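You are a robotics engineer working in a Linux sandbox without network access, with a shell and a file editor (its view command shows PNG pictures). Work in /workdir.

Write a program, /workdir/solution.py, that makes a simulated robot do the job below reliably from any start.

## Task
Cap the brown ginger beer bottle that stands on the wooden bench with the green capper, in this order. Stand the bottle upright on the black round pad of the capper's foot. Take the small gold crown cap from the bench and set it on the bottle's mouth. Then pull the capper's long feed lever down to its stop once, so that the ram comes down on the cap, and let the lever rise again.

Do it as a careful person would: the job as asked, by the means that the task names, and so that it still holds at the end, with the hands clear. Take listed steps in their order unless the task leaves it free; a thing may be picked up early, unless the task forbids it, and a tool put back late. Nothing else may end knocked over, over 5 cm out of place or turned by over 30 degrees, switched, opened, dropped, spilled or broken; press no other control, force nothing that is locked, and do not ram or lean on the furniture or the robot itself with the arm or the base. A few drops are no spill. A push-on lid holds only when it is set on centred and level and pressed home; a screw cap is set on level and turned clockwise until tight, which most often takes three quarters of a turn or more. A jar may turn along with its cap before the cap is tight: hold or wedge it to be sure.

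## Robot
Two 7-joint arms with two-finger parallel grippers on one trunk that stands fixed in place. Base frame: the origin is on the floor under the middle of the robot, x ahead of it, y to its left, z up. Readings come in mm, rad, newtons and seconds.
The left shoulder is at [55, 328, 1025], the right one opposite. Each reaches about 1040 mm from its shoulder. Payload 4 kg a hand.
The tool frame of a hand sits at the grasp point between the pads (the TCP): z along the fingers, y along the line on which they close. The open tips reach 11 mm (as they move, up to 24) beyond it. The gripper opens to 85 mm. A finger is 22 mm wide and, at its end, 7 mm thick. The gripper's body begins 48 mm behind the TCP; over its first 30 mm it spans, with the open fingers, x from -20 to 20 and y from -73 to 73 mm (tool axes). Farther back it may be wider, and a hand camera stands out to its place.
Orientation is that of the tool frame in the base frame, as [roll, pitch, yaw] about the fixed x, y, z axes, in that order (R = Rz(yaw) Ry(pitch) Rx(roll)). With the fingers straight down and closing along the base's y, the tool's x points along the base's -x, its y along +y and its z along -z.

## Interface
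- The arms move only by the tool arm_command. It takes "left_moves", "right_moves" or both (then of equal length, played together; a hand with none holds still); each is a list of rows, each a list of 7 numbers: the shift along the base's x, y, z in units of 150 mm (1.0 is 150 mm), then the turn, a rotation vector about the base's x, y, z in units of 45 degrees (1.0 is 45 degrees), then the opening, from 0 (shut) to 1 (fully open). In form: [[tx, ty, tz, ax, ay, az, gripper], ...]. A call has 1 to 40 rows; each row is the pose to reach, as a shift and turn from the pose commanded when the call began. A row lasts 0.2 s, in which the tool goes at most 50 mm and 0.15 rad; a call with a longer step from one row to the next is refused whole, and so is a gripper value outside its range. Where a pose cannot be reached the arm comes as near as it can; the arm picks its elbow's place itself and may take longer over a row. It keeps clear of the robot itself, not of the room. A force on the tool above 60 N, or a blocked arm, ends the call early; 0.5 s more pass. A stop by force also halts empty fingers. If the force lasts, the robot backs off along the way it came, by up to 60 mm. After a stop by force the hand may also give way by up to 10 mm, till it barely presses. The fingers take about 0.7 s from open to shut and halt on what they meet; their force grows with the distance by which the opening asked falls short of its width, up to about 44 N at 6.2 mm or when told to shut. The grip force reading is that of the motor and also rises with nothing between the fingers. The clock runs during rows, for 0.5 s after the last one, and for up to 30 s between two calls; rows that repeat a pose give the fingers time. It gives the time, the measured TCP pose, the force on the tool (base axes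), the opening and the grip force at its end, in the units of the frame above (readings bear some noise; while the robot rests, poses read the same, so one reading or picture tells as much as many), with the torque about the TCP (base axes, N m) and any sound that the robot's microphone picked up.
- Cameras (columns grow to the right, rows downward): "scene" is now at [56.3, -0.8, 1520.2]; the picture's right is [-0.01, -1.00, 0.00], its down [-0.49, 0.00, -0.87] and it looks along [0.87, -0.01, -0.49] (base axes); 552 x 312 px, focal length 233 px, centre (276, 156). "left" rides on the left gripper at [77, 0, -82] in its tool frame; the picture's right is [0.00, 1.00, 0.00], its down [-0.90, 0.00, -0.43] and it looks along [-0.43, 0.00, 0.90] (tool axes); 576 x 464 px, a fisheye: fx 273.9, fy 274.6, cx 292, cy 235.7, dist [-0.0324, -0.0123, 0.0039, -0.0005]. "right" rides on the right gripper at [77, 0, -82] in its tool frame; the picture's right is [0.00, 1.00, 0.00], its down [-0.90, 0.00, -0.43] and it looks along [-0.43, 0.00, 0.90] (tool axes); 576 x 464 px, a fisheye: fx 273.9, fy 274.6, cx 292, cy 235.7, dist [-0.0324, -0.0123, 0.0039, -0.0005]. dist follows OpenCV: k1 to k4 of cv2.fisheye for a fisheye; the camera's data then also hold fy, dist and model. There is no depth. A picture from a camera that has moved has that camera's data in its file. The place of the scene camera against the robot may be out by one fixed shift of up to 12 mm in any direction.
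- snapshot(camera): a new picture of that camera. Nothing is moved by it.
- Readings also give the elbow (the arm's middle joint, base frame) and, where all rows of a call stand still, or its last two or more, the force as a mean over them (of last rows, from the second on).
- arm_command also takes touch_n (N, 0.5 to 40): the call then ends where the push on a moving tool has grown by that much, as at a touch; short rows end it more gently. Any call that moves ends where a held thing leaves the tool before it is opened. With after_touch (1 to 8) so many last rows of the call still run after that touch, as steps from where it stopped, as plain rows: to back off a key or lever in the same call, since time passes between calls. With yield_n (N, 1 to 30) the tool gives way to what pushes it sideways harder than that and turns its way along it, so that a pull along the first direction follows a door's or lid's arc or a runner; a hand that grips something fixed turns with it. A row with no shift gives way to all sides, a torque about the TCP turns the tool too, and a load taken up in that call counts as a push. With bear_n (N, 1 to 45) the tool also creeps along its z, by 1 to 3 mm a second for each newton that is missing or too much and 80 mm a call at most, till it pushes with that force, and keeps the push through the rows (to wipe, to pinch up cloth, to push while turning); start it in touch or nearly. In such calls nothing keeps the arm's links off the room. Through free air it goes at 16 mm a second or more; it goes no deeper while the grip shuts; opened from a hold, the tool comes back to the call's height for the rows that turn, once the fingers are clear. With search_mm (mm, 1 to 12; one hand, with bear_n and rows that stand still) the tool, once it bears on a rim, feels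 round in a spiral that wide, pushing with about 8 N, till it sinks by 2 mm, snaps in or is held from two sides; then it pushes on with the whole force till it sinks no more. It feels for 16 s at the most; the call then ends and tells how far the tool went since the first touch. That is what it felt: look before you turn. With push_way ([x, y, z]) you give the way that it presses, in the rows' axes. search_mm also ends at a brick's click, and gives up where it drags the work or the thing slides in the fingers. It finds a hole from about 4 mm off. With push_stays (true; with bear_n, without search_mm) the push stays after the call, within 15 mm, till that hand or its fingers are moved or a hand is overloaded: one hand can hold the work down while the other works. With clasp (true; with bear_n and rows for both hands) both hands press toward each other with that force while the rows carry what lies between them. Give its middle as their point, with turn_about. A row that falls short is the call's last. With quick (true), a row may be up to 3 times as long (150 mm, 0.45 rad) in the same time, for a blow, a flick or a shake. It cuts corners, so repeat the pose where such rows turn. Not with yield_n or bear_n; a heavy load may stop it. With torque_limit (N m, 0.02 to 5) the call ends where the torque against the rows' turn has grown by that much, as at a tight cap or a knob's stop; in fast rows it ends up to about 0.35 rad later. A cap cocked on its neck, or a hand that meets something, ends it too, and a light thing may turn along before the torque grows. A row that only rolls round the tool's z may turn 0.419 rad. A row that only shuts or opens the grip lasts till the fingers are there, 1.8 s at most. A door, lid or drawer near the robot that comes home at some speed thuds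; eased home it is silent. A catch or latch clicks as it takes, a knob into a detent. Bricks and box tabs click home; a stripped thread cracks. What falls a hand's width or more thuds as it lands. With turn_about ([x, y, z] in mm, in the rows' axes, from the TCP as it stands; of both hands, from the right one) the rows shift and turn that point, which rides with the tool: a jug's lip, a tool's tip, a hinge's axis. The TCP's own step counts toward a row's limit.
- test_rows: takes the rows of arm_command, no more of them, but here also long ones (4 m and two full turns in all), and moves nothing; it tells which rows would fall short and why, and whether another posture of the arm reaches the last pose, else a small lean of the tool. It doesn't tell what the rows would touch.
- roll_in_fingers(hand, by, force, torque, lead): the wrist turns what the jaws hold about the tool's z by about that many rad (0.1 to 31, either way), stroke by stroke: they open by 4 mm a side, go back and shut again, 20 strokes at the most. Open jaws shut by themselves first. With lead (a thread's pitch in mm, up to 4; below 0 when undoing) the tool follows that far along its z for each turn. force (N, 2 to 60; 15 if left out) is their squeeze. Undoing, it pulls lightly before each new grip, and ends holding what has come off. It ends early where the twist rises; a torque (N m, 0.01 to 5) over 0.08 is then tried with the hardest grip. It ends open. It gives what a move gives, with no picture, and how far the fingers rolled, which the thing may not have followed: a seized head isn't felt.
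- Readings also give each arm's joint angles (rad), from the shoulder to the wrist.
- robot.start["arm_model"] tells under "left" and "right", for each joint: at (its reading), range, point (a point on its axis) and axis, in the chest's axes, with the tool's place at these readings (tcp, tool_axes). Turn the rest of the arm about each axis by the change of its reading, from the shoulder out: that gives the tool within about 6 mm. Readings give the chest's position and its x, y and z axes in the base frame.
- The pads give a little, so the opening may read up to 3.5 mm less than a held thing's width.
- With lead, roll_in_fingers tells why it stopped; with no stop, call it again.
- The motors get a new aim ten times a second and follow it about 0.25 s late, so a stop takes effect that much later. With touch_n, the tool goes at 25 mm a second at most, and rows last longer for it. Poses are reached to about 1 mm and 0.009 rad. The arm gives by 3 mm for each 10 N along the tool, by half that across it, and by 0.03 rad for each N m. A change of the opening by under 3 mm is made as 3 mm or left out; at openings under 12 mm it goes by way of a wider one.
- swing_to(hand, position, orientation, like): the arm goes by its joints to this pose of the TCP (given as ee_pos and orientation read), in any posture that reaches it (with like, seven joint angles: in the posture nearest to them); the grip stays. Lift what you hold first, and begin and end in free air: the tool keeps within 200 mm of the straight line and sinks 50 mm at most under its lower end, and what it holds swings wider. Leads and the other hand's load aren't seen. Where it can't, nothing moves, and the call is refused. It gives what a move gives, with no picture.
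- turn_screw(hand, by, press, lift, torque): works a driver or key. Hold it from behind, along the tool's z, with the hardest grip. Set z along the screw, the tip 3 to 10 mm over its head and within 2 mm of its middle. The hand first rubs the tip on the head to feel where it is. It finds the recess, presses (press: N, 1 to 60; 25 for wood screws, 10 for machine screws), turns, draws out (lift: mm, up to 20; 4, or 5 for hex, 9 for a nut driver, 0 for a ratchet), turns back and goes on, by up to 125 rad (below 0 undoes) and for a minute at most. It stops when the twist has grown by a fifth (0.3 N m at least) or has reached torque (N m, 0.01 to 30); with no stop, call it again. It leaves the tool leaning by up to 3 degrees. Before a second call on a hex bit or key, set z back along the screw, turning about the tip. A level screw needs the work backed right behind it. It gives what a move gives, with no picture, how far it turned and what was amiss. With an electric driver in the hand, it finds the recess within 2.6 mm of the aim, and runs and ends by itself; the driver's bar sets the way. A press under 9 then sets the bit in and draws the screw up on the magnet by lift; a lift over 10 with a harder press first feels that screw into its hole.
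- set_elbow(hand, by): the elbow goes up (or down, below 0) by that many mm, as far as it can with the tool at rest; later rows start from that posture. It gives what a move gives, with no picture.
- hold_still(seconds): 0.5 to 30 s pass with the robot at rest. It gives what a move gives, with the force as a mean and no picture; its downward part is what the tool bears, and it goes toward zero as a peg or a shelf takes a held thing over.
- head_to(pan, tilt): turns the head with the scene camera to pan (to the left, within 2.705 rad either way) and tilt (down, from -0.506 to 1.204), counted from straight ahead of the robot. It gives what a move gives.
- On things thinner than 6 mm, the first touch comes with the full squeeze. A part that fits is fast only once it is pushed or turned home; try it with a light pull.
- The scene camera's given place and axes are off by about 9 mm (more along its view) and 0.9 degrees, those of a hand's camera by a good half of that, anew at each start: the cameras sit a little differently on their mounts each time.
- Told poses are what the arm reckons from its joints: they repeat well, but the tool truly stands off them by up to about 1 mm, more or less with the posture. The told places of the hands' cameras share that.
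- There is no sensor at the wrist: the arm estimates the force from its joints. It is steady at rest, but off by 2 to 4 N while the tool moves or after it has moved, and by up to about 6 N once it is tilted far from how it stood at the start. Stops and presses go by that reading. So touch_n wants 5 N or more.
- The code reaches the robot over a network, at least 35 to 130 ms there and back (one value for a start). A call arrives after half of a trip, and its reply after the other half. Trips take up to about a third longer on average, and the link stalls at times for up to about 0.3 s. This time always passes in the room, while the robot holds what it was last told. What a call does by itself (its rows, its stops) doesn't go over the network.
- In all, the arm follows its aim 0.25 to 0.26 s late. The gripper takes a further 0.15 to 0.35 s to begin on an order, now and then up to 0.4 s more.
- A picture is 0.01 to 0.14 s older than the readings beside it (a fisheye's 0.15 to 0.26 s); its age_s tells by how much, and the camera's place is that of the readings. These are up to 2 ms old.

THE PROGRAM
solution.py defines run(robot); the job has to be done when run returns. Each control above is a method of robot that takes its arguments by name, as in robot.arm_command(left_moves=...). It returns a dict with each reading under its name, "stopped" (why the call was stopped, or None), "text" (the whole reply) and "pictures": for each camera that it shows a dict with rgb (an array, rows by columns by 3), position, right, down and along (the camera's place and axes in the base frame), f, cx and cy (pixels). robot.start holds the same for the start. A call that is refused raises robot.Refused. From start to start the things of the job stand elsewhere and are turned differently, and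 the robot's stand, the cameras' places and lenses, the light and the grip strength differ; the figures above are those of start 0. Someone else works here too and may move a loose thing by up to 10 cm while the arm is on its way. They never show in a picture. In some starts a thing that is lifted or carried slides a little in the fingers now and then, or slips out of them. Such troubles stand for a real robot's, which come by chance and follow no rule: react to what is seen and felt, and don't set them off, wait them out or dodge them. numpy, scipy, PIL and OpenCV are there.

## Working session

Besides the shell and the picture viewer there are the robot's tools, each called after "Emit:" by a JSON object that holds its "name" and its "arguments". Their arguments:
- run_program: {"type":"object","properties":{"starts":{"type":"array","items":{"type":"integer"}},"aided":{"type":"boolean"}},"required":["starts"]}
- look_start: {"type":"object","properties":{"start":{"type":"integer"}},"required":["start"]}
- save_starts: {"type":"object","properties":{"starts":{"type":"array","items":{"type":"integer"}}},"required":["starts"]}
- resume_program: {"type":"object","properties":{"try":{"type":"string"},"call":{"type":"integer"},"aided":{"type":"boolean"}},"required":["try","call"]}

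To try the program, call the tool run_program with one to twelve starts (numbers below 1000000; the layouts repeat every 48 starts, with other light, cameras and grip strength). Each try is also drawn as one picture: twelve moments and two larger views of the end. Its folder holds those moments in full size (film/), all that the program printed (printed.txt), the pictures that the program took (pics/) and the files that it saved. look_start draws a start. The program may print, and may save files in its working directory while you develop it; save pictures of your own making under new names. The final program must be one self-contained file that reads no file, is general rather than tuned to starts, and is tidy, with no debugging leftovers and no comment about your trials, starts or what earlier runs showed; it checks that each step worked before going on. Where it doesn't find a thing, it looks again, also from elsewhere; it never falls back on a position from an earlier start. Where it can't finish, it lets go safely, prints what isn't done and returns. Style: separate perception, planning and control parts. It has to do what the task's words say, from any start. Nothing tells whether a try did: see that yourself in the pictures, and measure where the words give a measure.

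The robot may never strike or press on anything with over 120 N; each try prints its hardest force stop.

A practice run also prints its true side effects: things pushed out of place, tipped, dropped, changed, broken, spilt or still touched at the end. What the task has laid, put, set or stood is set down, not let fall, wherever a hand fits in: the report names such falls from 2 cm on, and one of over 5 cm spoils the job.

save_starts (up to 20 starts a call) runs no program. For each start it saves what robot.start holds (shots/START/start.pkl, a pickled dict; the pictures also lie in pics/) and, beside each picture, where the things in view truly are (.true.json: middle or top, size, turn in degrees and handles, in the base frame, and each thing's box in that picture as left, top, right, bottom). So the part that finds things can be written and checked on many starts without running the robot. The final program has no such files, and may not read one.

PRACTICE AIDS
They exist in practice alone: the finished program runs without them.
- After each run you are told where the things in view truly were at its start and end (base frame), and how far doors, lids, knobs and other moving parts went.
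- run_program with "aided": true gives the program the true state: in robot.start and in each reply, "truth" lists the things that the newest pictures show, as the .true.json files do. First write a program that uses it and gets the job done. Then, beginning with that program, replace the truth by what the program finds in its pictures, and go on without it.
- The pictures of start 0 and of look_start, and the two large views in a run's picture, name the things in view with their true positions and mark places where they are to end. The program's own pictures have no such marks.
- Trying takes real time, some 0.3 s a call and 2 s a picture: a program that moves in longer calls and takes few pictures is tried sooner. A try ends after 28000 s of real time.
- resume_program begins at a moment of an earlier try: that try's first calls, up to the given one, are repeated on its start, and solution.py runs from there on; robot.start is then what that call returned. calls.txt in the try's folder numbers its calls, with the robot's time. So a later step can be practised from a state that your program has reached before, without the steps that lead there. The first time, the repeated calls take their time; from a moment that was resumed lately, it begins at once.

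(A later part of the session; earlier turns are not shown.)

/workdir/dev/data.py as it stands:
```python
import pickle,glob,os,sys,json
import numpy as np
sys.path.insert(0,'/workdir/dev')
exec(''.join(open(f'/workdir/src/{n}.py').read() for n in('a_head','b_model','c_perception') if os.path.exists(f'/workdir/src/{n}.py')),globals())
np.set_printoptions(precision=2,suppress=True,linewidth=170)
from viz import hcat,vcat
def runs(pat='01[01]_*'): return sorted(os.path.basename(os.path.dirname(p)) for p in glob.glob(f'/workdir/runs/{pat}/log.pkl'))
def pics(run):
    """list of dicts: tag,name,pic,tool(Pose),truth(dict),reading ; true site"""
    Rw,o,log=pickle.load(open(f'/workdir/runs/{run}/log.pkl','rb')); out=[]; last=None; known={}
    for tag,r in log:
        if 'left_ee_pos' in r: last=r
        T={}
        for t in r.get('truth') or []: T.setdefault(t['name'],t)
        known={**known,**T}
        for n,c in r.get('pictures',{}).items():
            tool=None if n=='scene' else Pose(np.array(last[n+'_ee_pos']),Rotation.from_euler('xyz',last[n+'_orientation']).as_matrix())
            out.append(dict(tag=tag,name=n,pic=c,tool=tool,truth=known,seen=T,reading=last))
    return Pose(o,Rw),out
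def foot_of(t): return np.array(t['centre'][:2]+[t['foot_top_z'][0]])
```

```bash
cd /workdir; sed -n 300,600p src/d_plan.py; cat dev/spy.py dev/lg.py dev/fake.py dev/ed.py
```

```text
    """Key poses (site frame) that take the bottle by its neck and stand it at another place."""
    take, pitch, twist, x, y = choice
    grip = Pose(foot + NECK_GRIP_HEIGHT * UP, attitude(take, pitch))
    down = Pose(np.array([x, y, BENCH_Z + NECK_GRIP_HEIGHT]), attitude(take + twist, pitch))
    return {"look": grip.shifted(90 * UP - 90 * heading(take)),
            "near": grip.shifted(50 * UP - 20 * heading(take)),
            "grip": grip,
            "lifted": grip.shifted((BENCH_Z + BOTTLE_LIFT - foot[2]) * UP),
            "over": down.shifted(BOTTLE_LIFT * UP),
            "down": down,
            "clear": down.shifted(90 * UP - 30 * heading(take + twist))}


def slide_keys(cap, choice):
    """Key poses (site frame) that put the shut fingers' lowest corner on the cap and slide it along."""
    take, pitch, twist, x, y = choice
    corner = np.array([-11.0, 0.0, finger_reach(0.0)])
    grip = placed(corner, cap + CAP_HEIGHT * UP, attitude(take, pitch))
    down = placed(corner, [x, y, cap[2] + CAP_HEIGHT], attitude(take + twist, pitch))
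    return {"look": grip.shifted(70 * UP - 30 * heading(take)), "near": grip.shifted(20 * UP), "grip": grip,
            "down": down, "clear": down.shifted(70 * UP)}


def lever_frame(angle):
    """The lever's grip, pulled down by angle: x out along the lever, z against the pull."""
    lean = LEVER_REST + angle
    out = np.array([-np.sin(lean), 0.0, np.cos(lean)])
    back = np.array([np.cos(lean), 0.0, np.sin(lean)])
    return Pose(LEVER_PIVOT + LEVER_GRIP * out, np.column_stack([out, np.cross(back, out), back]))


def lever_hold(angle, choice):
    around, lean, roll = choice
    R = turn([around, 0, 0]) @ turn([0, lean, 0]) @ turn([0, 0, roll])
    return lever_frame(angle).carry(placed(LEVER_IN_HAND, np.zeros(3), R))


def lever_keys(choice):
    """Key poses (site frame) that take the lever's grip and pull it down."""
    grip = lever_hold(0.0, choice)
    pulls = {f"pull {k}": lever_hold(k / 3 * LEVER_STROKE, choice) for k in (1, 2, 3)}
    return {"look": grip.shifted(-85 * grip.R[:, 2]), "grip": grip, **pulls}


def bottle_room(*way):
    """The gaps between the tall furniture and a bottle whose foot goes through the points (site frame)."""
    feet = np.concatenate([np.linspace(a, b, 12) for a, b in zip(way, way[1:])])
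    tall = [b for name in ("fruit press", "can crusher", "column", "walls") for b in WORKSHOP[name]]
    return np.min([distance_to(feet + z * UP, tall) - r for z, r in ((5, 30), (60, 30), (120, 30), (200, 14))], 0)


def way_back(hold, pose):
    """Poses by which a hand leaves, from the given one, a thing that has slipped from its fingers."""
    back = -facing(pose)[:, 0]
    if hold.kind is THE_CAP:
        return [pose.shifted(25 * back + 10 * UP)]
    if hold.plan.task.is_detour:
        return [pose.shifted(70 * UP)]
    return [pose.shifted(66 * back), pose.shifted(90 * back + 70 * UP)]


def down_at(cap, opening):
    """How a leg is checked on which the fingers are down at the cap."""
    under, beside = (("foot",), ()) if on_foot(cap) else ((), ("foot",))
    return dict(opening=opening, near=("bottle", "plates", "can crusher") + beside, met=("bench",) + under)


def in_degrees(*ranges):
    return itertools.product(*(np.radians(list(r)) for r in ranges))


class Tasks:
    """Draws up the ways in which each step can be done."""

    def __init__(self, world):
        self.world = world

    def sketch(self, keys, cost):
        return Sketch({name: self.world.site.carry(pose) for name, pose in keys.items()}, cost)

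    def survey(self):
        def draw(bottle, choice):
            return self.sketch(survey_keys(choice), 4 * abs(choice[0]) + 25 * hides_foot(bottle, choice[0]))

        def hides_foot(bottle, azimuth):
            line = np.linspace(60, 200, 8)[:, None] * -heading(azimuth)
            return bottle is not None and np.linalg.norm((line - bottle)[:, :2], axis=1).min() < 58
        choices = [(azimuth, pitch, roll, distance)
                   for azimuth, roll in in_degrees(range(-75, 76, 15), (0, 90, 180, 270))
                   for pitch, distance in ((0.8, 410), (1.0, 350))]
        return Task(draw, self.world.local(THE_BOTTLE), choices, 3 * [ROAMING])

    def view(self, target, pitches, distance):
        def draw(place, choice):
            azimuth, pitch, roll = choice
            R = attitude(azimuth, pitch) @ turn([0, 0, roll])
            return self.sketch({"look": placed([0, 0, distance], place, R)}, 4 * abs(azimuth) + roll)
        choices = list(in_degrees(range(-90, 91, 15), pitches, (0, 180)))
        return Task(draw, np.array(target, float), choices, [ROAMING])

    def bottle(self, foot):
        def draw(place, choice):
            keys = bottle_keys(place, choice)
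            room = bottle_room(*(keys[name].apply(BOTTLE_IN_HAND) - BODY_GRIP_HEIGHT * UP
                                 for name in ("lifted", "drawn", "before", "over")))
            if room.min() < min(LEAST_ROOM, room[0] - 0.5):
                return None
            take, put, _, back, stand_off = choice
            cost = 3 * abs(put) + 2 * abs(take - put) + back / 40 + (110 - stand_off) / 10
            return self.sketch(keys, cost + max(0.0, 16 - room[6:].min()))
        choices = [(*c, *more) for c in in_degrees(range(-135, 136, 15), (-50, -35, -20, 0, 20, 35, 50), (12, 27))
                   for more in ((0, 110), (90, 110), (0, 66)) if abs(c[0] - c[1]) < 1.6]
        close = dict(near=("column", "fruit press"), met=("bell",), without=("bottle",))
        legs = [Leg(0, FULL_OPENING, wide=True), Leg(5, FULL_OPENING, near=("bottle",)), Leg(2, FULL_OPENING, **close)]
        legs += [Leg(n, 2 * BOTTLE_RADIUS, **close) for n in (1, 2, 8, 2)]
        legs += [Leg(n, FULL_OPENING, **close) for n in (1, 2, 2)]
        return Task(draw, foot, choices, legs, width=59.0)

    def cap(self, cap):
        def draw(place, choice):
            take, put, back = choice
            return self.sketch(cap_keys(place, choice), 7 * abs(put) + 2 * abs(take - put) + back / 40)
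        choices = [(*c, back) for c in in_degrees(range(-135, 136, 15), (-50, -35, -20, 0, 20, 35))
                   for back in (0, 110) if abs(c[0] - c[1]) < 1.76]
        low = down_at(cap, CAP_OPENING)
        carrying = dict(opening=2 * CAP_RADIUS, met=("bench", "foot", "plates"))
        capping = dict(opening=2 * CAP_RADIUS, met=("bottle", "bell", "head"))
        legs = [Leg(0, CAP_OPENING), Leg(2, **low), Leg(1, **low), Leg(1, **low), Leg(3, **carrying),
                Leg(8, **carrying), Leg(3, **capping)] + 4 * [Leg(2, **capping)]
        return Task(draw, cap, choices, legs, width=33.0)

    def of(self, kind, place):
        return self.cap(place) if kind is THE_CAP else self.bottle(place)

    def detour(self, kind, source, target):
        """The task of bringing a thing to another place on the bench; None if it can't go straight there."""
        if kind is THE_CAP:
            blocks = [b for name in WORKSHOP if name != "bench" for b in WORKSHOP[name]]
            room = distance_to(np.linspace(source, target, 30) + 4 * UP, blocks) - CAP_RADIUS
            keys, width, shut = slide_keys, 0.0, down_at(source, 0.0)
            legs = [Leg(0, CAP_OPENING), Leg(2, **down_at(source, CAP_OPENING))] + [Leg(n, **shut) for n in (1, 8, 2)]
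        else:
            room = bottle_room(source + BOTTLE_LIFT * UP, target + BOTTLE_LIFT * UP)
            keys, width = shift_keys, 24.0
            legs = [Leg(0, NECK_OPENING, wide=True)]
            legs += [Leg(n, NECK_OPENING, near=("fruit press",), without=("bottle",)) for n in (3, 2, 1, 8, 1, 2)]
        if room.min() < min(LEAST_ROOM, room[0] - 0.5) or kind is THE_CAP and on_foot(source):
            return None
        choices = [(*c, *target[:2]) for c in in_degrees(range(-135, 136, 15), (30, 50, 70), (-40, 0, 40))]
        return Task(lambda place, choice: self.sketch(keys(place, choice), 4 * abs(choice[2])),
                    source, choices, legs, width, is_detour=True)

    def lever(self):
        def draw(_, choice):
            return self.sketch(lever_keys(choice), 5 * abs(np.cos(choice[0])) + 4 * abs(choice[1]))
        choices = list(in_degrees(range(-90, 91, 15), (0, -20, -40, -55), (0, 180)))
        legs = [Leg(0, LEVER_OPENING), Leg(2, LEVER_OPENING, without=("lever",))] + 3 * [Leg(3, 24.0, without=("lever",))]
        return Task(draw, None, choices, legs, 23.5)


class Planner:
    """Chooses the hand, its hold, its posture and its way there for a task."""

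    def __init__(self, world, arms, posture_of):
        self.world, self.arms, self.posture_of = world, arms, posture_of
        self.tasks = Tasks(world)
        self.rng = np.random.default_rng(0)

    def bottle_obstacles(self, wide):
        foot, heights = self.world.local(THE_BOTTLE), (BENCH_Z, PAD_Z + BOTTLE_HEIGHT)
        if foot is None:
            return [block((-282, 120), (-450, 420), heights)]
        if wide and np.linalg.norm(foot[:2]) > 10:
            return [post(foot[0], foot[1], STRAY_RADIUS, (BENCH_Z, foot[2] + BOTTLE_HEIGHT))]
        return bottle_blocks(foot)

    def space(self, hand, leg, alone=False):
        obstacles = {**WORKSHOP, "bottle": self.bottle_obstacles(leg.wide)}
        far = [name for name in obstacles if name not in leg.near + leg.met + leg.without]
        far, near, met = ([b for name in names for b in obstacles[name]] for names in (far, leg.near, leg.met))
        other = other_hand(hand)
        middles, radii = self.arms[other].spheres(self.posture_of(other), FULL_OPENING)
        other_arm = (middles[:, :1], radii[:1]) if alone else (middles, radii)
        return Space(self.arms[hand], self.world.site, far, near, met, other_arm, leg.opening, leg.doubt)

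    def tracks(self, hand, task, alone=False):
        return [(leg.samples, self.space(hand, leg, alone)) for leg in task.legs]

    def options(self, hand, task):
        return rank(hand, self.arms[hand], task.sketches, self.tracks(hand, task, True), self.posture_of(hand), self.rng)

    def choose(self, task, liking):
        """The best plan for a task, or None. liking names the hands that may do it, each with a bonus."""
        options = {hand: self.options(hand, task) for hand in liking}
        hopes = {hand: plans[0].score + liking[hand] for hand, plans in options.items() if plans}
        best, worth = None, -np.inf
        for hand in sorted(hopes, key=hopes.get, reverse=True):
            for alone, toll in ((False, 0), (True, 5), (True, 5)):
                if hopes[hand] - toll < worth + 4:
                    break
                plan = route(self.posture_of(hand), options[hand], self.tracks(hand, task, alone), self.rng)
                if plan is None or plan.score + liking[hand] - toll <= worth:
                    continue
                plan.task, plan.aside = task, self.make_way(plan) if alone else None
                if not alone or plan.aside is not None:
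                    best, worth = plan, plan.score + liking[hand] - toll
                    if plan.room > options[hand][0].room - 5:
                        break
        return best

    def choose_hold(self, kind, liking, may_detour):
        """A plan that takes the thing for its step or, where that is cramped, to a handier place."""
        source = self.world.local(kind)
        direct = self.choose(self.tasks.of(kind, source), liking)
        room = direct.room if direct else 0.0
        if room >= FAIR_ROOM or not may_detour:
            return direct
        taken = [place for place in map(self.world.local, (THE_BOTTLE, THE_CAP)) if place is not None]
        targets = [np.array([x, y, BENCH_Z]) for x, y in HANDY_PLACES]
        for target in sorted(targets, key=lambda target: np.linalg.norm(target - source)):
            task = self.tasks.detour(kind, source, target)
            if task is None or min(np.linalg.norm((target - place)[:2]) for place in taken) < 60:
                continue
            later = (plan for hand in liking for plan in self.options_from(kind, target, hand)[:1])
            if any(plan.room > max(room + 10, FAIR_ROOM + 3) for plan in later):
                detour = self.choose(task, liking)
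                if detour and detour.room > room + 6:
                    return detour
        return direct

    def options_from(self, kind, place, hand):
        """The options that a hand would have if the thing stood at another place."""
        world = World(self.world.site, {**self.world.places, kind: self.world.site.apply(place)})
        return Planner(world, self.arms, self.posture_of).options(hand, self.tasks.of(kind, place))

    def make_way(self, plan):
        """A trail that takes the other arm out of a plan's way, or None."""
        arm, hand = self.arms[plan.hand], other_hand(plan.hand)
        work = arm.track(plan.posture, interpolate(list(plan.sketch.keys.values()), 40, 0.15))
        middles, radii = arm.spheres(np.vstack([plan.trail[::-2], work]), FULL_OPENING)
        sweep = middles[:, radii > 18].reshape(1, -1, 3), np.tile(radii[radii > 18] + 10, len(middles))
        space, now = self.space(hand, ROAMING), self.posture_of(hand)

        def gaps(postures):
            return np.array([apart(*space.arm.spheres(q, FULL_OPENING), *sweep)[0] for q in postures])
        goals = np.clip(now + self.rng.normal(0, 1.1, (3000, 7)), space.arm.low + 0.3, space.arm.high - 0.3)
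        goals = goals[(space.clearance(goals) > 35) & (space.arm.ease(goals) > 0.25)]
        goals = goals[np.argsort(np.abs(goals - now).max(1))[:400]]
        widths = gaps(goals)
        enough = min(40.0, widths.max(initial=0) - 4)
        if enough < 6:
            return None
        router, best, score = Router(space, now, self.rng), None, -np.inf
        for k in range(12):
            nodes = router.explore(goals[widths > enough][:40], 110)
            for node, gap in zip(nodes, gaps(router.nodes[nodes])):
                merit = min(gap - enough, 70) / 8 + min(router.rooms[node], 70) / 10 - router.costs[node]
                if gap > enough and merit > score:
                    best, score = router.trails[node], merit
            if score > 12 - 2 * k:
                break
        return best

    def keeps_clear(self, hand, trail, leg):
        """Whether the arm, as it stands now, can follow the rest of a trail about as freely as planned."""
        arm, space = self.arms[hand], self.space(hand, leg)
        postures = arm.track(self.posture_of(hand), map(arm.pose, trail))[1:]
        roomy = space.clearance(postures) > np.minimum(space.clearance(trail) - 4, Router.NEEDED_ROOM - 4)
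        return roomy.all() and (arm.ease(postures) > np.minimum(arm.ease(trail), LEAST_LEEWAY) - 0.04).all()

    def allows(self, plan):
        """Whether the arm, as it stands now at the first key, has room for the rest of the plan."""
        tracks = self.tracks(plan.hand, plan.task)
        _, room, _ = appraise(self.arms[plan.hand], [plan.sketch], self.posture_of(plan.hand)[None], tracks)
        return len(room) > 0 and room[0] > min(plan.room - 5, FAIR_ROOM - 3)




# ---- development harness
import pickle,sys,traceback
np.set_printoptions(precision=1,suppress=True,linewidth=170)
NAMES={THE_BOTTLE:'ginger beer bottle',THE_CAP:'crown cap'}
class Spy:
    def __init__(s,robot):
        s.r=robot; s.start=dict(robot.start); s.Refused=robot.Refused; s.log=[('start',robot.start)]; s.known={}; s.job=None; s.inhand={}; s.n=0; s.lines=[]
        if 'arm_model' not in s.start: s.start['arm_model']=pickle.load(open('/workdir/shots/0/start.pkl','rb'))['arm_model']
        s.note(robot.start)
    def say(s,*a): s.lines.append(' '.join(map(str,a)))
    def note(s,r):
        for t in r.get('truth') or []:
            if t['name']=='bottle capper foot': s.site=site_at(*t['top'][:2],np.radians(t['yaw']+90))
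        for k,n in NAMES.items():
            t=next((t for t in r.get('truth') or [] if t['name']==n),None)
            if not t: continue
            old=s.known.get(k); s.known[k]=t
            if not s.job or not old: continue
            d=s.job.driver; c=np.array(t['centre']); h=min(HANDS,key=lambda h:np.linalg.norm(d.pose(h).p-c)); far=np.linalg.norm(d.pose(h).p-c)
            if d.opening[h]==0 and far<45 and d.width(h)>10:
                now=d.pose(h).local(c)
                if s.inhand.get(k) is not None and np.linalg.norm(now-s.inhand[k])>2.2: s.say('SLID',k.name,now-s.inhand[k],'tilt',t['tilt'])
                s.inhand[k]=now
            else:
                if s.inhand.get(k) is None and np.linalg.norm(c-old['centre'])>4: s.say(f'MOVED[{s.n}]',k.name,s.site.local(old['centre']).round(),'->',s.site.local(c).round(),'tilt',t['tilt'],'hand',round(np.linalg.norm(d.pose(h).p-old['centre'])))
                s.inhand[k]=None
    def __getattr__(s,n):
        def f(**kw):
            r=getattr(s.r,n)(**kw); s.n+=1
            fr=sys._getframe(); names=[]
            while fr: names.append(fr.f_code.co_name); fr=fr.f_back
            s.log.append((n+':'+'<'.join([x for x in names if hasattr(Job,x) and x not in('run','look')][:2]),dict(r,kw=kw))); s.note(r)
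            if r.get('stopped') and 'touch_n' not in kw: s.say(f'STOP[{s.n}]',r['stopped'][:120])
            return r
        return f
class Watched(Job):
    def arrive(s,plan):
        ok=Job.arrive(s,plan); k=list(plan.sketch.keys)
        s.driver.robot.say(('D' if plan.task.is_detour else 'S' if 'first' in k else 'C' if 'facing' in k else 'B' if 'out' in k else 'L' if 'grip' in k else 'V')+plan.hand[0]+f'{plan.room:.0f}'+('a' if plan.aside is not None else '')+('' if ok else '!')); return ok
    def take(s,kind,plan):
        spy=s.driver.robot; n=spy.n; hold=Job.take(s,kind,plan); spy.say(f'[{n}]w{hold.width}'); return hold
    def stand_bottle(s):
        Job.stand_bottle(s); spy=s.driver.robot
        spy.say(f'[{spy.n}]stood',s.world.local(THE_BOTTLE)[:2],spy.known and spy.site.local(spy.known[THE_BOTTLE]['centre'])[:2])
    def set_cap(s):
        Job.set_cap(s); spy=s.driver.robot
        spy.say(f'[{spy.n}]capped',spy.known and (np.subtract(spy.known[THE_CAP]['centre'],spy.known[THE_BOTTLE]['centre']),spy.known[THE_CAP]['tilt']))
_print=print
def run(robot):
    spy=Spy(robot); job=spy.job=Watched(spy); globals()['print']=lambda *a:spy.say(f'\n[{spy.n}]',*a,'\n'); globals()['SAY']=spy.say
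    try: globals().get('HOOK',lambda job:job.run())(job)
    except Exception: spy.say(traceback.format_exc()[-900:])
    finally:
        _print(' '.join(spy.lines),f"t={job.driver.reading['time_s']}")
        S=getattr(spy,'site',job.world.site); pickle.dump((S.R,S.p,spy.log),open('log.pkl','wb')); pickle.dump((job.world.site.p,job.world.site.R,job.mounts),open('mounts.pkl','wb'))
"""lg.py run from to: calls with tool pose (site), force, width"""
from data import *
run=sys.argv[1]; Rw,o,log=pickle.load(open(f'/workdir/runs/{run}/log.pkl','rb')); S=Pose(o,Rw); h='left'; last=None
for i,(tag,r) in enumerate(log):
    kw=r.get('kw',{}); h='left' if 'left_moves' in kw else 'right' if 'right_moves' in kw else h
    if 'left_ee_pos' in r: last=r
    if not int(sys.argv[2])<=i<=int(sys.argv[3]): continue
    P=Pose(np.array(last[h+'_ee_pos']),Rotation.from_euler('xyz',last[h+'_orientation']).as_matrix()); p=S.local(P.p); s=f"{i} {tag[:34]:34s}"
    if 'left_ee_pos' in r:
        s+=f"{h[0]} t{r['time_s']} p{p.round(1)} F{(S.R.T@r[h+'_wrist_force']).round()} w{r[h+'_gripper_width']} n{len(kw.get(h+'_moves',[]))}"
        if 'lever' in tag: g=S.local(P.apply([0,0,4]))-LEVER_PIVOT; s+=f" a{np.degrees(np.arctan2(-g[0],g[2])-LEVER_REST):.1f} r{np.hypot(g[0],g[2]):.0f}"
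        if r['stopped']: s+=' STOP '+r['stopped'].split(':')[1][:32]
    for t in r.get('truth') or []:
        if t['name'] in('ginger beer bottle','crown cap') and 'snap' in tag and t['centre'][2]>0: s+=f" {t['name'][-3:]}{S.local(t['centre']).round()}t{t['tilt']}"+(f" in{P.local(t['centre']).round()}" if np.linalg.norm(P.local(t['centre']))<50 else '')
        if t['name']=='bottle capper lever' and 'lever' in tag: s+=f" L{t['now']}"
    print(s)
"""kinematic stand-in for the robot, to test planning: fake.py seed layouts...  (seed>0 scatters the things)"""
import sys,pickle,glob,json,time
exec(''.join(open(f).read() for f in sorted(glob.glob('/workdir/src/*.py'))),globals())
np.set_printoptions(precision=0,suppress=True,linewidth=170)
class V:
    def __init__(s,*a): s.mount=None
View=V; T={}; LOG=[]
find_capper=lambda v:T['site']; refine_site=lambda v,s:(s,1); calibrate=lambda v,s,p:(s,np.zeros(7))
spot=lambda k,v,p:T[k].copy(); measure=lambda k,v,g,*a:(g,[1]*len(v)); in_fingers=lambda k,v,b,p:b
class FD(Driver):
    def send(s,h,poses,**o):
        arm=s.arms[h]; Q=arm.track(s.posture(h),interpolate([s.aim[h],*poses],12,0.04)); q=Q[-1]+s.rng.normal(size=7)*0
        s.reading=dict(s.reading); s.reading[h+'_joint angles']=q; s.aim[h]=poses[-1]; s.n+=1
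        if arm.pose(q).gap(poses[-1])[0]>3: LOG.append('SHORT')
        s.reading[h+'_ee_pos']=poses[-1].p; s.reading[h+'_orientation']=Rotation.from_matrix(poses[-1].R).as_euler('xyz')
        g=T['site'].local(poses[-1].apply(LEVER_IN_HAND))-LEVER_PIVOT
        s.reading[h+'_wrist_force']=np.array([0,0,70.*(s.opening[h]==0 and g[2]>0 and np.arctan2(-g[0],g[2])>1.13)])
    def feel(s,h,key,force=6): s.send(h,[key.shifted(6*UP)])
    def grip(s,h,o):
        p=s.aim[h]; w=o
        if o==0:
            w=33 if p.p[2]<945 else 59 if p.p[2]<1050 else 24; k=THE_CAP if w==33 else THE_BOTTLE; s.held=(k,p.local(T[k])) if p.p[2]<1200 else None
        elif s.held: T[s.held[0]]=p.apply(s.held[1]); T[s.held[0]][2]=round(T[s.held[0]][2]/18-905/18)*18+905; s.held=None
        s.opening[h]=o; s.reading=dict(s.reading); s.reading[h+'_gripper_width']=w; return w
    def turn_head(s,*a): pass
class FJ(Job):
    def look(s,c): return V()
    def inspect(s): pass
    def slide_cap(s,plan): Job.slide_cap(s,plan); T[THE_CAP]=s.world.places[THE_CAP]; T[THE_CAP][2]=905; s.driver.held=None; LOG.append(str(s.world.local(THE_CAP)[:2]))
    def shift_bottle(s,plan): Job.shift_bottle(s,plan); LOG.append(str(s.world.local(THE_BOTTLE)[:2]))
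    def arrive(s,plan):
        ok=Job.arrive(s,plan); k=list(plan.sketch.keys)
        LOG.append(('D' if plan.task.is_detour else 'S' if 'first' in k else 'C' if 'facing' in k else 'B' if 'out' in k else 'L' if 'grip' in k else 'V')+plan.hand[0]+f'{plan.room:.0f}'+('a' if plan.aside is not None else '')+('' if ok else '!')); return ok
def setup(n,seed=0):
    d=pickle.load(open(f'/workdir/shots/{n}/start.pkl','rb')); K={}
    for f in glob.glob(f'/workdir/shots/{n}/pics/*.true.json'):
        j=json.load(open(f))
        for t in j['things'] if isinstance(j,dict) else j: K.setdefault(t['name'],t)
    f=K['bottle capper foot']; S=T['site']=site_at(*f['top'][:2],np.radians(f['yaw']+90)); rng=np.random.default_rng(seed*100+n)
    for k,name in((THE_BOTTLE,'ginger beer bottle'),(THE_CAP,'crown cap')):
        p=np.array(K[name]['centre'][:2]+[905.])
        while seed:
            q=p+rng.uniform(40,100)*heading(rng.uniform(0,6.3)); l=S.local(q); r=35 if k is THE_BOTTLE else 22
            if l[0]>-282+r and min(distance_to(l+z*UP,[b for n_,bs in WORKSHOP.items() if n_!='bench' for b in bs]) for z in((10,100,200) if k is THE_BOTTLE else (5,)))>r: p=q; break
        T[k]=p
    R=type('R',(),dict(start=d,Refused=ValueError))
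    globals()['Driver']=FD; job=FJ(R); job.driver.arms=job.planner.arms; job.driver.held=None; job.driver.rng=rng; job.driver.n=0
    return job
if __name__=='__main__':
    for n in map(int,sys.argv[2:]):
        job=setup(n,int(sys.argv[1])); LOG.clear(); t=time.time(); at=[T['site'].local(T[k])[:2] for k in(THE_BOTTLE,THE_CAP)]; job.SETBACKS=3
        job.run(); print(n,*at,' '.join(LOG),f'{time.time()-t:.0f}s',flush=True)
def sub(name,*pairs):
    p=f'/workdir/src/{name}.py'; s=open(p).read()
    for a,b in zip(pairs[::2],pairs[1::2]):
        if isinstance(a,tuple):
            i=s.index(a[0]); j=s.index(a[1],i); s=s[:i]+b+s[j:]
        else:
            assert s.count(a)==1,(name,a,s.count(a)); s=s.replace(a,b)
    open(p,'w').write(s)
```

```bash
cd /workdir; cat src/c_perception.py
```

```text
# ======================================================================== perception

HAND_CAMERA = Pose(np.array([77.0, 0.0, -82.0]), turn([0, -0.4436, 0]) @ turn([0, 0, np.pi / 2]))
MOUNT_SPREAD = [3, 3, 6, 0.006, 0.006, 0.006, 0.003]


def soft(x, width):
    return 0.5 + 0.5 * np.tanh(x / width)


class View:
    """A picture and its camera. mount holds the camera's shift, turn and zoom against what is told."""

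    def __init__(self, picture, mount=None):
        self.rgb = np.asarray(picture["rgb"], np.float32)
        self.told = Pose(np.array(picture["position"], float),
                         unit([picture["right"], picture["down"], picture["along"]]).T)
        self.focal = np.array([picture["f"], picture.get("fy", picture["f"])], float)
        self.centre = np.array([picture["cx"], picture["cy"]], float) - 0.5
        self.lens = picture.get("dist")
        self.mount = np.zeros(7) if mount is None else mount

    @cached_property
    def tool(self):
        """The pose of the hand that bears this camera."""
        return placed(HAND_CAMERA.p, self.told.p, self.told.R @ HAND_CAMERA.R.T)

    def camera(self, mount=None):
        mount = self.mount if mount is None else mount
        return self.told.carry(Pose(mount[:3], turn(mount[3:6])))

    def project(self, points, mount=None):
        """Pixels (column, row) of points in the base frame; far outside for what lies behind."""
        local = self.camera(mount).local(points)
        across, depth = local[..., :2], local[..., 2:]
        if self.lens is None:
            flat = across / np.maximum(depth, 1e-3)
        else:
            off_axis = np.linalg.norm(across, axis=-1, keepdims=True) + 1e-9
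            angle = np.minimum(np.arctan2(off_axis, depth), 1.5)
            flat = across / off_axis * angle * (1 + angle ** 2 * np.polyval(self.lens[::-1], angle ** 2))
        return self.centre + (1 + (self.mount if mount is None else mount)[6]) * self.focal * flat

    def shows(self, pixels, border=2):
        inside = ((pixels > border) & (pixels < np.array(self.rgb.shape[1::-1]) - 1 - border)).all(-1)
        if self.lens is not None:
            inside &= np.linalg.norm(pixels - self.centre, axis=-1) < 282 - border
        return inside

    def read(self, image, pixels):
        return ndimage.map_coordinates(image, [pixels[..., 1], pixels[..., 0]], order=1, mode="nearest")

    def look_up(self, image, points):
        """The image's values where the points fall, and zero where they are out of the picture."""
        pixels = self.project(points)
        return self.read(image, pixels) * self.shows(pixels)

    @cached_property
    def logs(self):
        return np.log(cv2.GaussianBlur(self.rgb, (0, 0), 0.7) + 12).transpose(2, 0, 1)

    @cached_property
    def green(self):
        r, g, b = self.logs
        return soft(g - r - 0.02, 0.07) * soft(g - b - 0.25, 0.1) * soft(1.25 - g + b, 0.15) * soft(4.95 - g, 0.2)

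    @cached_property
    def blue(self):
        r, g, b = self.logs
        return soft(b - r - 0.4, 0.2) * soft(g - r - 0.15, 0.15)

    @cached_property
    def gold(self):
        r, g, b = self.logs
        return soft(g - b - 1.0, 0.25) * soft(0.42 - r + g, 0.08) * soft(r - g - 0.02, 0.08) * soft(g - 3.8, 0.25)

    @cached_property
    def brown(self):
        r, g, b = self.logs
        return soft(r - g - 0.27, 0.1) * soft(4.15 - g, 0.25)


def landmarks():
    """Groups of points (site frame) by which the capper is told: colour, weight, height, places."""
    def grid(xs, ys):
        return np.array(list(itertools.product(xs, ys)), float)
    sides = np.vstack([grid([-110, -60, 0, 60], [-85, 85]), grid([-170, 140], [-30, 30])])
    return [("green", 2.0, FOOT_Z, np.vstack([grid([-115, -85, -55], [-30, 0, 30]), grid([55, 85], [-22, 22])])),
            ("green", -0.5, FOOT_Z, grid([-14, 14], [-14, 14])),
            ("green", -1.0, FOOT_Z, sides),
            ("green", 1.0, 1275.0, grid([-5, 20, 50, 75], [0])),
            ("green", -0.5, 1275.0, grid([-90, 160], [0])),
            ("blue", 0.3, 912.0, grid([-95, -40, 15], [305, 515])),
            ("blue", 0.3, 1000.0, grid([-40], [305, 515])),
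            ("blue", 0.3, 1140.0, grid([-40], [305, 515])),
            ("blue", 0.6, 1277.0, grid([-40], [310, 350, 470, 510]))]


def site_at(x, y, yaw):
    return Pose(np.array([x, y, 0.0]), turn([0, 0, yaw]))


def find_capper(views):
    """The likeliest site frame."""
    cell, rim = 12.0, 50
    xs, ys = np.arange(-400, 1300, cell), np.arange(-1200, 1200, cell)
    plane = np.stack(np.meshgrid(xs, ys, [0.0], indexing="ij"), -1)[:, :, 0]
    yaws = np.radians(np.arange(-180, 180, 3))
    scores = np.zeros((len(yaws), len(xs), len(ys)), np.float32)
    for colour, weight, z, places in landmarks():
        layer = sum(view.look_up(getattr(view, colour), plane + z * UP) for view in views)
        layer = np.pad(weight / len(places) * ndimage.gaussian_filter(layer, 0.7), rim)
        for score, yaw in zip(scores, yaws):
            for i, j in np.round(places @ turn([0, 0, yaw])[:2, :2].T / cell).astype(int) + rim:
                score += layer[i:i + len(xs), j:j + len(ys)]
    k, i, j = np.unravel_index(np.argmax(scores), scores.shape)
    shifts = np.arange(-21, 22, 3.0)
    tries = np.array(list(itertools.product(xs[i] + shifts, ys[j] + shifts, yaws[k] + shifts / 200)))
    axes, fine = turn(tries[:, 2:] * UP), np.zeros(len(tries))
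    for colour, weight, z, places in landmarks():
        points = places @ axes[:, :, :2].transpose(0, 2, 1) + (tries * [1, 1, 0] + z * UP)[:, None]
        fine += weight * sum(view.look_up(getattr(view, colour), points).mean(1) for view in views)
    return site_at(*np.average(tries, 0, np.exp(25 * (fine / fine.max() - 1))))


class Solid:
    """A profile (radius, height; from the bottom up) swept round an axis, or round a convex core.

    blend weighs red, green and blue so that the solid comes out brighter than what lies around it.
    """

    def __init__(self, profile, blend, core=((0.0, 0.0),), spacing=4.0, shown=None):
        self.profile, self.blend, self.shown = np.array(profile, float), np.array(blend, np.float32), shown
        self.spacing, core, radius = spacing, np.array(core, float), self.profile[:, 0].max()
        angles = np.linspace(0, 2 * np.pi, max(24, int(2 * np.pi * radius / spacing)), endpoint=False)
        outward = np.column_stack([np.cos(angles), np.sin(angles)])
        rings = [np.hstack([core[np.argmax(outward @ core.T, axis=1)], outward])]
        for a, b in zip(core, np.roll(core, -1, 0)) if len(core) > 1 else ():
            along = np.linspace(a, b, int(np.linalg.norm(b - a) / spacing))[1:-1]
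            rings.append(np.hstack([along, np.tile(unit(b - a)[::-1] * [1, -1], (len(along), 1))]))
        self.ring, self.round = np.vstack(rings), len(core) == 1
        rise = np.diff(self.profile, axis=0)
        self.slopes = np.concatenate([[-np.pi / 2], np.arctan2(-rise[:, 0], rise[:, 1]), [np.pi / 2]])

    def outline(self, eye):
        """Points on the outline as seen from eye, and the surface's normals there (own frame)."""
        parts = []
        for (r, z), low, high in zip(self.profile, self.slopes, self.slopes[1:]):
            outward = self.ring[:, 2:]
            flat = self.ring[:, :2] + r * outward
            slope = np.arctan(-((eye[:2] - flat) * outward).sum(1) / (eye[2] - z + 1e-6))
            keep = (slope >= low) & (slope <= high)
            parts.append(np.column_stack([flat, np.full(len(flat), z), np.cos(slope)[:, None] * outward,
                                          np.sin(slope)])[keep])
        for a, b, slope in zip(self.profile, self.profile[1:], self.slopes[1:]) if self.round else ():
            count = int(np.linalg.norm(b - a) / self.spacing + 0.5)
            r, z = (a + (np.arange(count)[:, None] + 0.5) / max(count, 1) * (b - a)).T
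            cosine = (r - np.tan(slope) * (eye[2] - z)) / np.linalg.norm(eye[:2])
            for side in (-1, 1):
                angle = np.arctan2(eye[1], eye[0]) + side * np.arccos(np.clip(cosine, -1, 1))
                outward = np.column_stack([np.cos(angle), np.sin(angle)])
                parts.append(np.column_stack([r[:, None] * outward, z, np.cos(slope) * outward,
                                              np.full(count, np.sin(slope))])[np.abs(cosine) < 1])
        found = np.vstack(parts)
        found = found[self.shown(found)] if self.shown else found
        return found[:, :3], found[:, 3:]


class Lines:
    """Straight pieces of outline (start, end, a way outward), each with its mirror image in y."""

    def __init__(self, lines, blend):
        self.blend = np.array(blend, np.float32)
        rows = [(point * flip, np.subtract(b, a) * flip, np.multiply(out, flip))
                for a, b, out in lines for flip in ([1, 1, 1], [1, -1, 1])
                for point in np.linspace(a, b, int(np.linalg.norm(np.subtract(b, a)) / 1.5) + 2)]
        self.points, self.tangents, self.outward = np.array(rows, float).transpose(1, 0, 2)

    def outline(self, eye):
        normals = unit(np.cross(self.tangents, eye - self.points))
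        return self.points, normals * np.sign((normals * self.outward).sum(1, keepdims=True))


FOOT = Solid([(30.6, 908.6), (30.6, FOOT_Z - 2), (28.6, FOOT_Z)], (-1, 1, 0),
             core=[(-103.7, -25.7), (75, -7.8), (75, 7.8), (-103.7, 25.7)], spacing=5.0,
             shown=lambda p: p[:, 0] < 68)
PAD = Solid([(35.4, FOOT_Z), (35.4, PAD_Z)], (0, -0.6, 0))
OPEN_FINGERS = Lines([((10.45, 43.5, 9.4), (10.45, 47.3, 9.4), (0, 0, 1)), ((8, 42.05, 9.4), (-8, 42.05, 9.4), (0, -1, 0)),
                      ((-10.45, 42.05, 5.4), (-10.45, 42.05, -23.6), (0, -1, 0)),
                      ((10.45, 48.8, 7.4), (10.45, 48.8, 2.4), (0, 1, 0))], (-0.2, -0.2, -0.1))
BOTTLE = Solid([(29.8, 0), (29.8, 116), (29.1, 122), (13.6, 168), (12.5, 176), (12.1, 186), (12.0, BOTTLE_HEIGHT)],
               (0.6, -1, -0.3), spacing=2.5, shown=lambda p: p[:, 2] > 90)
CAP = Solid([(15.95, 0), (15.95, 1.2), (14.1, 5.5), (12.6, CAP_HEIGHT)], (0, 0.6, -1), spacing=1.5)


@dataclass
class Edges:
    """Points of a solid's outline, and where a picture shows the edges that go with them."""
    points: np.ndarray
    pixels: np.ndarray
    normals: np.ndarray
    weights: np.ndarray


def find_edges(view, solid, pose, reach, mount=None, inside=None):
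    """Look across the solid's outline, by up to reach pixels, for the steepest edges."""
    points, normals = solid.outline(pose.local(view.camera(mount).p))
    pixels = view.project(pose.apply(points), mount)
    normals = unit(view.project(pose.apply(points + 0.3 * normals), mount) - pixels + 1e-9)
    keep = view.shows(pixels, reach + 2)
    points, pixels, normals = points[keep], pixels[keep], normals[keep]
    steps = np.arange(-reach - 4, reach + 4.1, 0.5)
    lines = pixels[:, None] + steps[:, None] * normals[:, None]
    sideways = normals[:, None, ::-1] * [1, -1]
    image = view.rgb @ solid.blend
    profile = np.mean([view.read(image, lines + k * sideways) for k in (-1, 0, 1)], 0)
    fall = -2 * ndimage.gaussian_filter1d(profile, 1.5, order=1, mode="nearest")
    merit = fall if inside is None else fall * view.read(inside, lines - 2.5 * normals[:, None])
    peak = (fall >= np.roll(fall, 1, 1)) & (fall >= np.roll(fall, -1, 1)) & (np.abs(steps) <= reach)
    merit = merit * peak * (1 - 0.4 * (steps / reach) ** 2)
    rows, k = np.arange(len(points)), np.clip(np.argmax(merit, axis=1), 1, len(steps) - 2)
    before, at, after = fall[rows, k - 1], fall[rows, k], fall[rows, k + 1]
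    offset = steps[k] + 0.25 * np.clip((before - after) / np.minimum(before - 2 * at + after, -1e-6), -1, 1)
    return Edges(points, pixels + offset[:, None] * normals, normals, np.clip(merit[rows, k] / 2.5 - 0.4, 0, 1))


@dataclass
class Sighting:
    """A solid in a view. place and mount give its pose and the camera's mount for the unknowns."""
    view: View
    solid: Solid
    place: object
    inside: np.ndarray = None
    mount: object = lambda unknowns: None
    swell: int = -1


def fit(sightings, spread, reaches):
    """The unknowns at which the outlines lie best on the pictures' edges.

    spread tells how far each unknown may stand from zero; a sighting's swell names the
    unknown by which its edges seem to lie outward (pixels). Also returns, for each sighting,
    the share of its outline that then lies on an edge.
    """
    def misfits(x):
        return [((s.view.project(s.place(x).apply(e.points), s.mount(x)) - e.pixels) * e.normals).sum(1) + x[s.swell]
                for s, e in zip(sightings, edges)]
    spread, x = np.array(spread, float), np.zeros(len(spread))
    for reach in reaches:
        edges = [find_edges(s.view, s.solid, s.place(x), reach, s.mount(x), s.inside) for s in sightings]
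        strength = np.concatenate([e.weights for e in edges])
        for scale in np.geomspace(reach, max(0.6, reach / 5), 4):
            off = np.concatenate(misfits(x))
            slopes = np.array([(np.concatenate(misfits(x + 0.01 * step)) - off) / 0.01 for step in np.diag(spread)])
            weighed = slopes * strength / (1 + (off / scale) ** 2) ** 2 / max(1.0, scale) ** 2
            x -= spread * np.linalg.solve(weighed @ slopes.T + np.eye(len(x)), weighed @ off + x / spread)
    return x, [((np.abs(off) < 1.5) * e.weights).sum() / max(len(off), 12) for off, e in zip(misfits(x), edges)]


EDGE_DOUBT = 1.0


MOUNT_SPREAD = [3, 3, 6, 0.006, 0.006, 0.006, 0.003]


def refine_site(views, site):
    """The site frame fitted to the outline of the capper's foot, and the best view's share on edges.

    The views are turned so that they agree on it.
    """
    def place(x):
        return site.carry(site_at(*x[:3]))

    def mount(k):
        return lambda x: np.concatenate([[0, 0, 0], x[3 + 2 * k:5 + 2 * k], [0, 0]])
    sightings = [Sighting(view, solid, place, inside, mount(k)) for k, view in enumerate(views)
                 for solid, inside in ((FOOT, view.green), (PAD, None))]
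    x, shares = fit(sightings, [12, 12, 0.08] + 2 * len(views) * [0.012] + [0.3], (6, 4, 2))
    for k, view in enumerate(views):
        view.mount = mount(k)(x) * (shares[2 * k] > 0.5)
    return place(x), max(shares[::2])


def calibrate(views, site, pad_is_free):
    """The site frame and a hand camera's mount, from views of the capper's foot and the open fingers.

    Returns None if the pictures don't bear the result out.
    """
    def place(x):
        return site.carry(site_at(*x[7:10]))

    def mount(x):
        return x[:7]
    sightings = [Sighting(view, FOOT, place, view.green, mount, 10) for view in views]
    sightings += [Sighting(view, OPEN_FINGERS, lambda x, view=view: view.tool, None, mount, 11) for view in views]
    sightings += [Sighting(view, PAD, place, None, mount, 12) for view in views if pad_is_free]
    x, shares = fit(sightings, MOUNT_SPREAD + [15, 15, 0.05, 0.3, 0.3, 0.3], (22, 14, 7, 3, 2.5))
    foot, fingers = np.reshape(shares, (-1, len(views))).mean(1)[:2]
    return (place(x), mount(x)) if foot > 0.5 and fingers > 0.4 else None


def on_foot(points):
    """Whether points (site frame) are over the capper's foot."""
    return distance_to(points * [1, 1, 0] + (FOOT_Z - 5) * UP, WORKSHOP["foot"]) < 0


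def bench_places(site, step):
    """Points on the bench's top and on the capper's foot, round about the capper."""
    grid = np.array(list(itertools.product(np.arange(-282, 220, step), np.arange(-500, 620, step), [BENCH_Z])))
    furniture = [b for name in ("fruit press", "can crusher", "stock", "column") for b in WORKSHOP[name]]
    grid = grid[distance_to(grid + 30 * UP, furniture) > 6]
    grid[on_foot(grid), 2] = FOOT_Z
    grid[np.hypot(grid[:, 0], grid[:, 1]) < 30, 2] = PAD_Z
    return site.apply(grid)


def bottle_likeness(view, feet):
    """How much the picture looks like an upright bottle on each of the points."""
    side = unit(np.cross(feet - view.camera().p, UP))

    def brown(levels):
        return np.mean([view.look_up(view.brown, feet + z * UP + across * side) for across, z in levels], 0)
    body = brown([(0, 95), (-18, 112), (18, 112), (0, 125), (-10, 140), (10, 140), (0, 160)])
    neck = brown([(0, 175), (0, 190), (0, 204)])
    flank = np.array([(41, 105), (37, 135), (29, 155), (22, 175), (22, 190), (22, 205)])
    around = brown(flank) + brown(flank * [-1, 1]) + brown([(0, 232), (0, 246)])
    whole = view.shows(view.project(feet + 232 * UP)) & view.shows(view.project(feet + 60 * UP))
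    return whole * (np.sqrt(body * neck) - around / 2.5)


def cap_likeness(view, places):
    """How much the picture looks like a cap that lies on each of the points."""
    ray = unit(places - view.camera().p)
    side = unit(np.cross(ray, UP))
    ahead, middle = np.cross(UP, side), places + 4 * UP
    height = (CAP_RADIUS * np.abs(ray[:, 2:]) + 11) * np.cross(side, ray)
    inner = [view.look_up(view.gold, middle + a * side + b * ahead)
             for a, b in ((0, 0), (9, 0), (-9, 0), (0, 8), (0, -8))]
    outer = [view.look_up(view.gold, middle + 25 * np.cos(a) * side + np.sin(a) * height)
             for a in np.arange(8) * np.pi / 4]
    return np.mean(inner, 0) - np.mean(outer, 0) - 0.5 * np.max(outer, 0)


@dataclass(eq=False)
class Kind:
    """A loose thing of the job: its shape, its colour, how it is told, and how finely it is sought.

    Close by, at least the share `sure` of its outline shows as an edge.
    """
    name: str
    solid: Solid
    colour: str
    likeness: object
    step: float
    sure: float


THE_BOTTLE = Kind("bottle", BOTTLE, "brown", bottle_likeness, 6.0, 0.25)
THE_CAP = Kind("cap", CAP, "gold", cap_likeness, 4.0, 0.45)


def measure(kind, views, guess, spread, reaches=(8, 4, 2.5), pivot=0.0):
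    """A thing's pose near the guess, and for each view the share of its outline that lies on edges.

    spread tells how far it may be shifted along its own three axes and tilted about the first
    two; it tilts about the point of its axis at the height pivot.
    """
    def place(x):
        return guess.carry(placed(pivot * UP, x[:3] + pivot * UP, turn([x[3], x[4], 0])))
    sightings = [Sighting(view, kind.solid, place, getattr(view, kind.colour)) for view in views]
    x, shares = fit(sightings, np.maximum([*spread, 0.2], 1e-4), reaches)
    return place(x), shares


def in_fingers(kind, view, before, planned):
    """A held thing's pose in the tool frame. A slight tilt is less sure than the way it was taken."""
    spread, pivot = ([2.5, 1, 1.2, 0.005, 0.03], 0.0) if kind is THE_CAP else ([3, 1, 8, 0.005, 0.03], 85.0)
    pose, _ = measure(kind, [view], view.tool.carry(before), spread, (14, 7, 3), pivot)
    pose = view.tool.inverse().carry(pose)
    return pose if planned.gap(pose)[1] > 0.07 else placed(pivot * UP, pose.apply(pivot * UP), planned.R)


def spot(kind, views, places):
    """The one of the places at which the views show the thing standing, made exact; or None."""
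    scores = np.array([kind.likeness(view, places) for view in views])
    votes = np.maximum(scores, 0).sum(0) + scores.max(0)
    for _ in range(4):
        best = np.argmax(votes)
        seen = [view for view, score in zip(views, scores[:, best]) if score > 0.3]
        if seen:
            near = np.linalg.norm(places - places[best], axis=1) < 25
            guess = np.average(places[near], 0, np.exp(12 * (votes[near] - votes[best])))
            guess[2] = places[best, 2]
            pose, shares = measure(kind, seen, Pose(guess, np.eye(3)), [12, 12, 0, 0, 0], (12, 6, 2.5))
            if max(shares) > 0.45:
                return pose.p
        votes[np.linalg.norm(places - places[best], axis=1) < 40] = -1
    return None


@dataclass
class World:
    """What has been seen: the site frame, and where the loose things stand (base frame; None if lost)."""
    site: Pose
    places: dict

    def local(self, kind):
        place = self.places.get(kind)
        return None if place is None else self.site.local(place)
```

```bash
cd /workdir; ls runs | tail -8; ls runs/$(ls runs | tail -1); cd dev; for r in $(ls ../runs | tail -2); do echo $r; python lg.py $r 55 100 | grep -i lever; done
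```

```text
011_start58
011_start61
011_start64
011_start73
011_start75
011_start80
012_start2
012_start8
calls.txt
film
film.png
log.pkl
mounts.pkl
pics
printed.txt
solution.py
012_start2
63 arm_command:pull_lever            r t118.0 p[ -10.   -30.7 1439.3] F[-1.  2.  4.] w60.8 n10 a0.6 r165 L-0.0
64 arm_command:pull_lever            r t119.6 p[  -9.8  -30.2 1439.4] F[-3.  4.  4.] w23.7 n1 a0.5 r165 L-0.0
65 arm_command:pull_lever            r t123.5 p[-115.7  -30.4 1374.5] F[5. 4. 5.] w23.7 n17 a44.7 r165 L44.2
66 arm_command:pull_lever            r t124.9 p[-122.3  -30.3 1364.9] F[5. 3. 5.] w23.7 n4 a48.7 r165 L48.2
67 arm_command:pull_lever            r t126.0 p[-125.4  -30.4 1359.9] F[4. 3. 4.] w23.7 n3 a50.8 r166 L50.2
68 arm_command:pull_lever            r t127.2 p[-128.1  -30.1 1355.1] F[6. 4. 5.] w23.7 n3 a52.7 r166 L52.2
69 arm_command:pull_lever            r t128.3 p[-130.5  -30.1 1350.3] F[6. 4. 7.] w23.7 n3 a54.5 r166 L54.0
70 arm_command:pull_lever            r t129.5 p[-131.2  -30.1 1348.6] F[13.  4. 14.] w23.7 n3 a55.2 r165 L54.6
71 arm_command:pull_lever            r t130.7 p[-131.7  -30.1 1347.9] F[22.  5. 21.] w23.9 n3 a55.4 r166 L54.8
72 arm_command:pull_lever            r t131.8 p[-131.9  -30.1 1347.4] F[32.  4. 29.] w24.4 n3 a55.6 r166 L55.0
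73 arm_command:pull_lever            r t137.2 p[ -11.5  -29.2 1440.8] F[-6.  5.  4.] w23.7 n24 a1.0 r166 L-0.0
74 arm_command:pull_lever            r t138.9 p[ -11.6  -29.3 1440.8] F[-3.  3.  3.] w60.1 n1 a1.1 r166 L-0.0
75 arm_command:pull_lever            r t140.7 p[ -82.1   12.2 1429.8] F[-2.  2.  3.] w60.1 n6 a24.2 r181 L-0.0
012_start8
58 arm_command:pull_lever            l t113.0 p[ -10.5  -31.3 1441.7] F[ 2. -0.  1.] w60.1 n10 a0.7 r166 L-0.0
59 arm_command:pull_lever            l t114.5 p[ -10.5  -31.2 1441.9] F[ 3. -1.  1.] w23.7 n1 a0.7 r166 L-0.0
60 arm_command:pull_lever            l t118.5 p[-117.5  -31.1 1377.4] F[ 6. -0.  4.] w23.7 n17 a44.3 r167 L43.6
61 arm_command:pull_lever            l t119.8 p[-124.2  -31.  1367.7] F[6. 0. 5.] w23.7 n4 a48.3 r167 L47.6
62 arm_command:pull_lever            l t121.0 p[-127.1  -30.9 1362.8] F[ 7. -1.  4.] w23.7 n3 a50.3 r167 L49.5
63 arm_command:pull_lever            l t122.1 p[-130.  -31. 1358.] F[ 7. -2.  4.] w23.7 n3 a52.2 r167 L51.4
64 arm_command:pull_lever            l t123.3 p[-131.7  -30.9 1354.7] F[10. -4.  6.] w23.7 n3 a53.5 r167 L52.6
65 arm_command:pull_lever            l t124.5 p[-134.4  -30.5 1349.6] F[ 7. -3.  7.] w23.7 n3 a55.4 r168 L54.4
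66 arm_command:pull_lever            l t125.6 p[-134.6  -30.7 1349. ] F[11. -6. 14.] w23.9 n3 a55.6 r168 L54.6
67 arm_command:pull_lever            l t126.8 p[-135.3  -29.9 1347.4] F[14. -8. 19.] w24.4 n3 a56.2 r168 L54.7
68 arm_command:pull_lever            l t128.0 p[-137.2  -27.8 1343.8] F[14. -4. 22.] w24.7 n3 a57.6 r168 L54.7
69 arm_command:pull_lever            l t129.1 p[-138.8  -26.1 1340.2] F[13. -1. 24.] w25.2 n3 a58.9 r168 L54.8
70 arm_command:pull_lever            l t130.4 p[-147.1  -32.5 1317.4] F[ 2. -3.  2.] w0.0 n3 a67.2 r169 STOP  the held thing left the tool; t L-0.0
71 arm_command:pull_lever            l t136.2 p[ -29.4  -47.8 1439.5] F[-19. -12.  -2.] w0.0 n26 a7.3 r167 L-0.0
72 arm_command:pull_lever            l t139.4 p[ -32.5  -50.2 1438.7] F[-3. -1.  0.] w64.5 n1 a8.4 r168 L-0.0
73 arm_command:pull_lever            l t141.7 p[ -81.7    9.1 1460. ] F[ 1. -0.  1.] w60.3 n6 a19.9 r206 L-0.0
81 arm_command:pull_lever            l t164.4 p[  -5.9  -29.9 1441.6] F[-0.  2.  0.] w60.3 n10 a0.3 r165 L-0.0
82 arm_command:pull_lever            l t166.0 p[  -6.1  -29.8 1441.6] F[-0.  2. -0.] w23.7 n1 a0.3 r165 L-0.0
83 arm_command:pull_lever            l t169.9 p[-115.   -29.8 1378.5] F[ 2. -3.  2.] w23.7 n17 a44.7 r166 L44.4
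84 arm_command:pull_lever            l t171.3 p[-121.4  -29.6 1369.7] F[ 3. -1.  2.] w23.7 n4 a48.4 r166 L48.1
85 arm_command:pull_lever            l t172.5 p[-124.6  -29.7 1364.8] F[ 4. -3.  3.] w23.7 n3 a50.4 r166 L50.2
86 arm_command:pull_lever            l t173.6 p[-127.6  -29.6 1359.7] F[ 3. -2.  4.] w23.7 n3 a52.4 r166 L52.2
87 arm_command:pull_lever            l t174.8 p[-130.7  -29.6 1354.2] F[ 3. -1.  4.] w23.7 n3 a54.5 r166 L54.4
88 arm_command:pull_lever            l t175.9 p[-130.7  -29.6 1353.4] F[ 5. -4. 11.] w23.9 n3 a54.8 r166 L54.6
89 arm_command:pull_lever            l t177.1 p[-130.5  -29.7 1352.9] F[ 8. -5. 18.] w24.7 n3 a54.9 r165 L54.7
90 arm_command:pull_lever            l t178.2 p[-130.4  -29.8 1352.4] F[10. -8. 24.] w25.5 n3 a55.0 r165 L54.8
91 arm_command:pull_lever            l t179.4 p[-130.4  -30.  1352. ] F[11. -7. 32.] w26.5 n3 a55.1 r165 L54.9
92 arm_command:pull_lever            l t184.8 p[  -6.8  -29.3 1441.5] F[ 1.  0. -1.] w23.7 n24 a0.6 r165 L0.2
93 arm_command:pull_lever            l t186.1 p[  -6.9  -29.2 1441.6] F[-0. -1. -2.] w60.1 n1 a0.6 r165 L-0.0
94 arm_command:pull_lever            l t187.9 p[ -10.4   50.3 1470.5] F[-1.  1. -3.] w60.1 n6 a0.4 r194 L-0.0
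```

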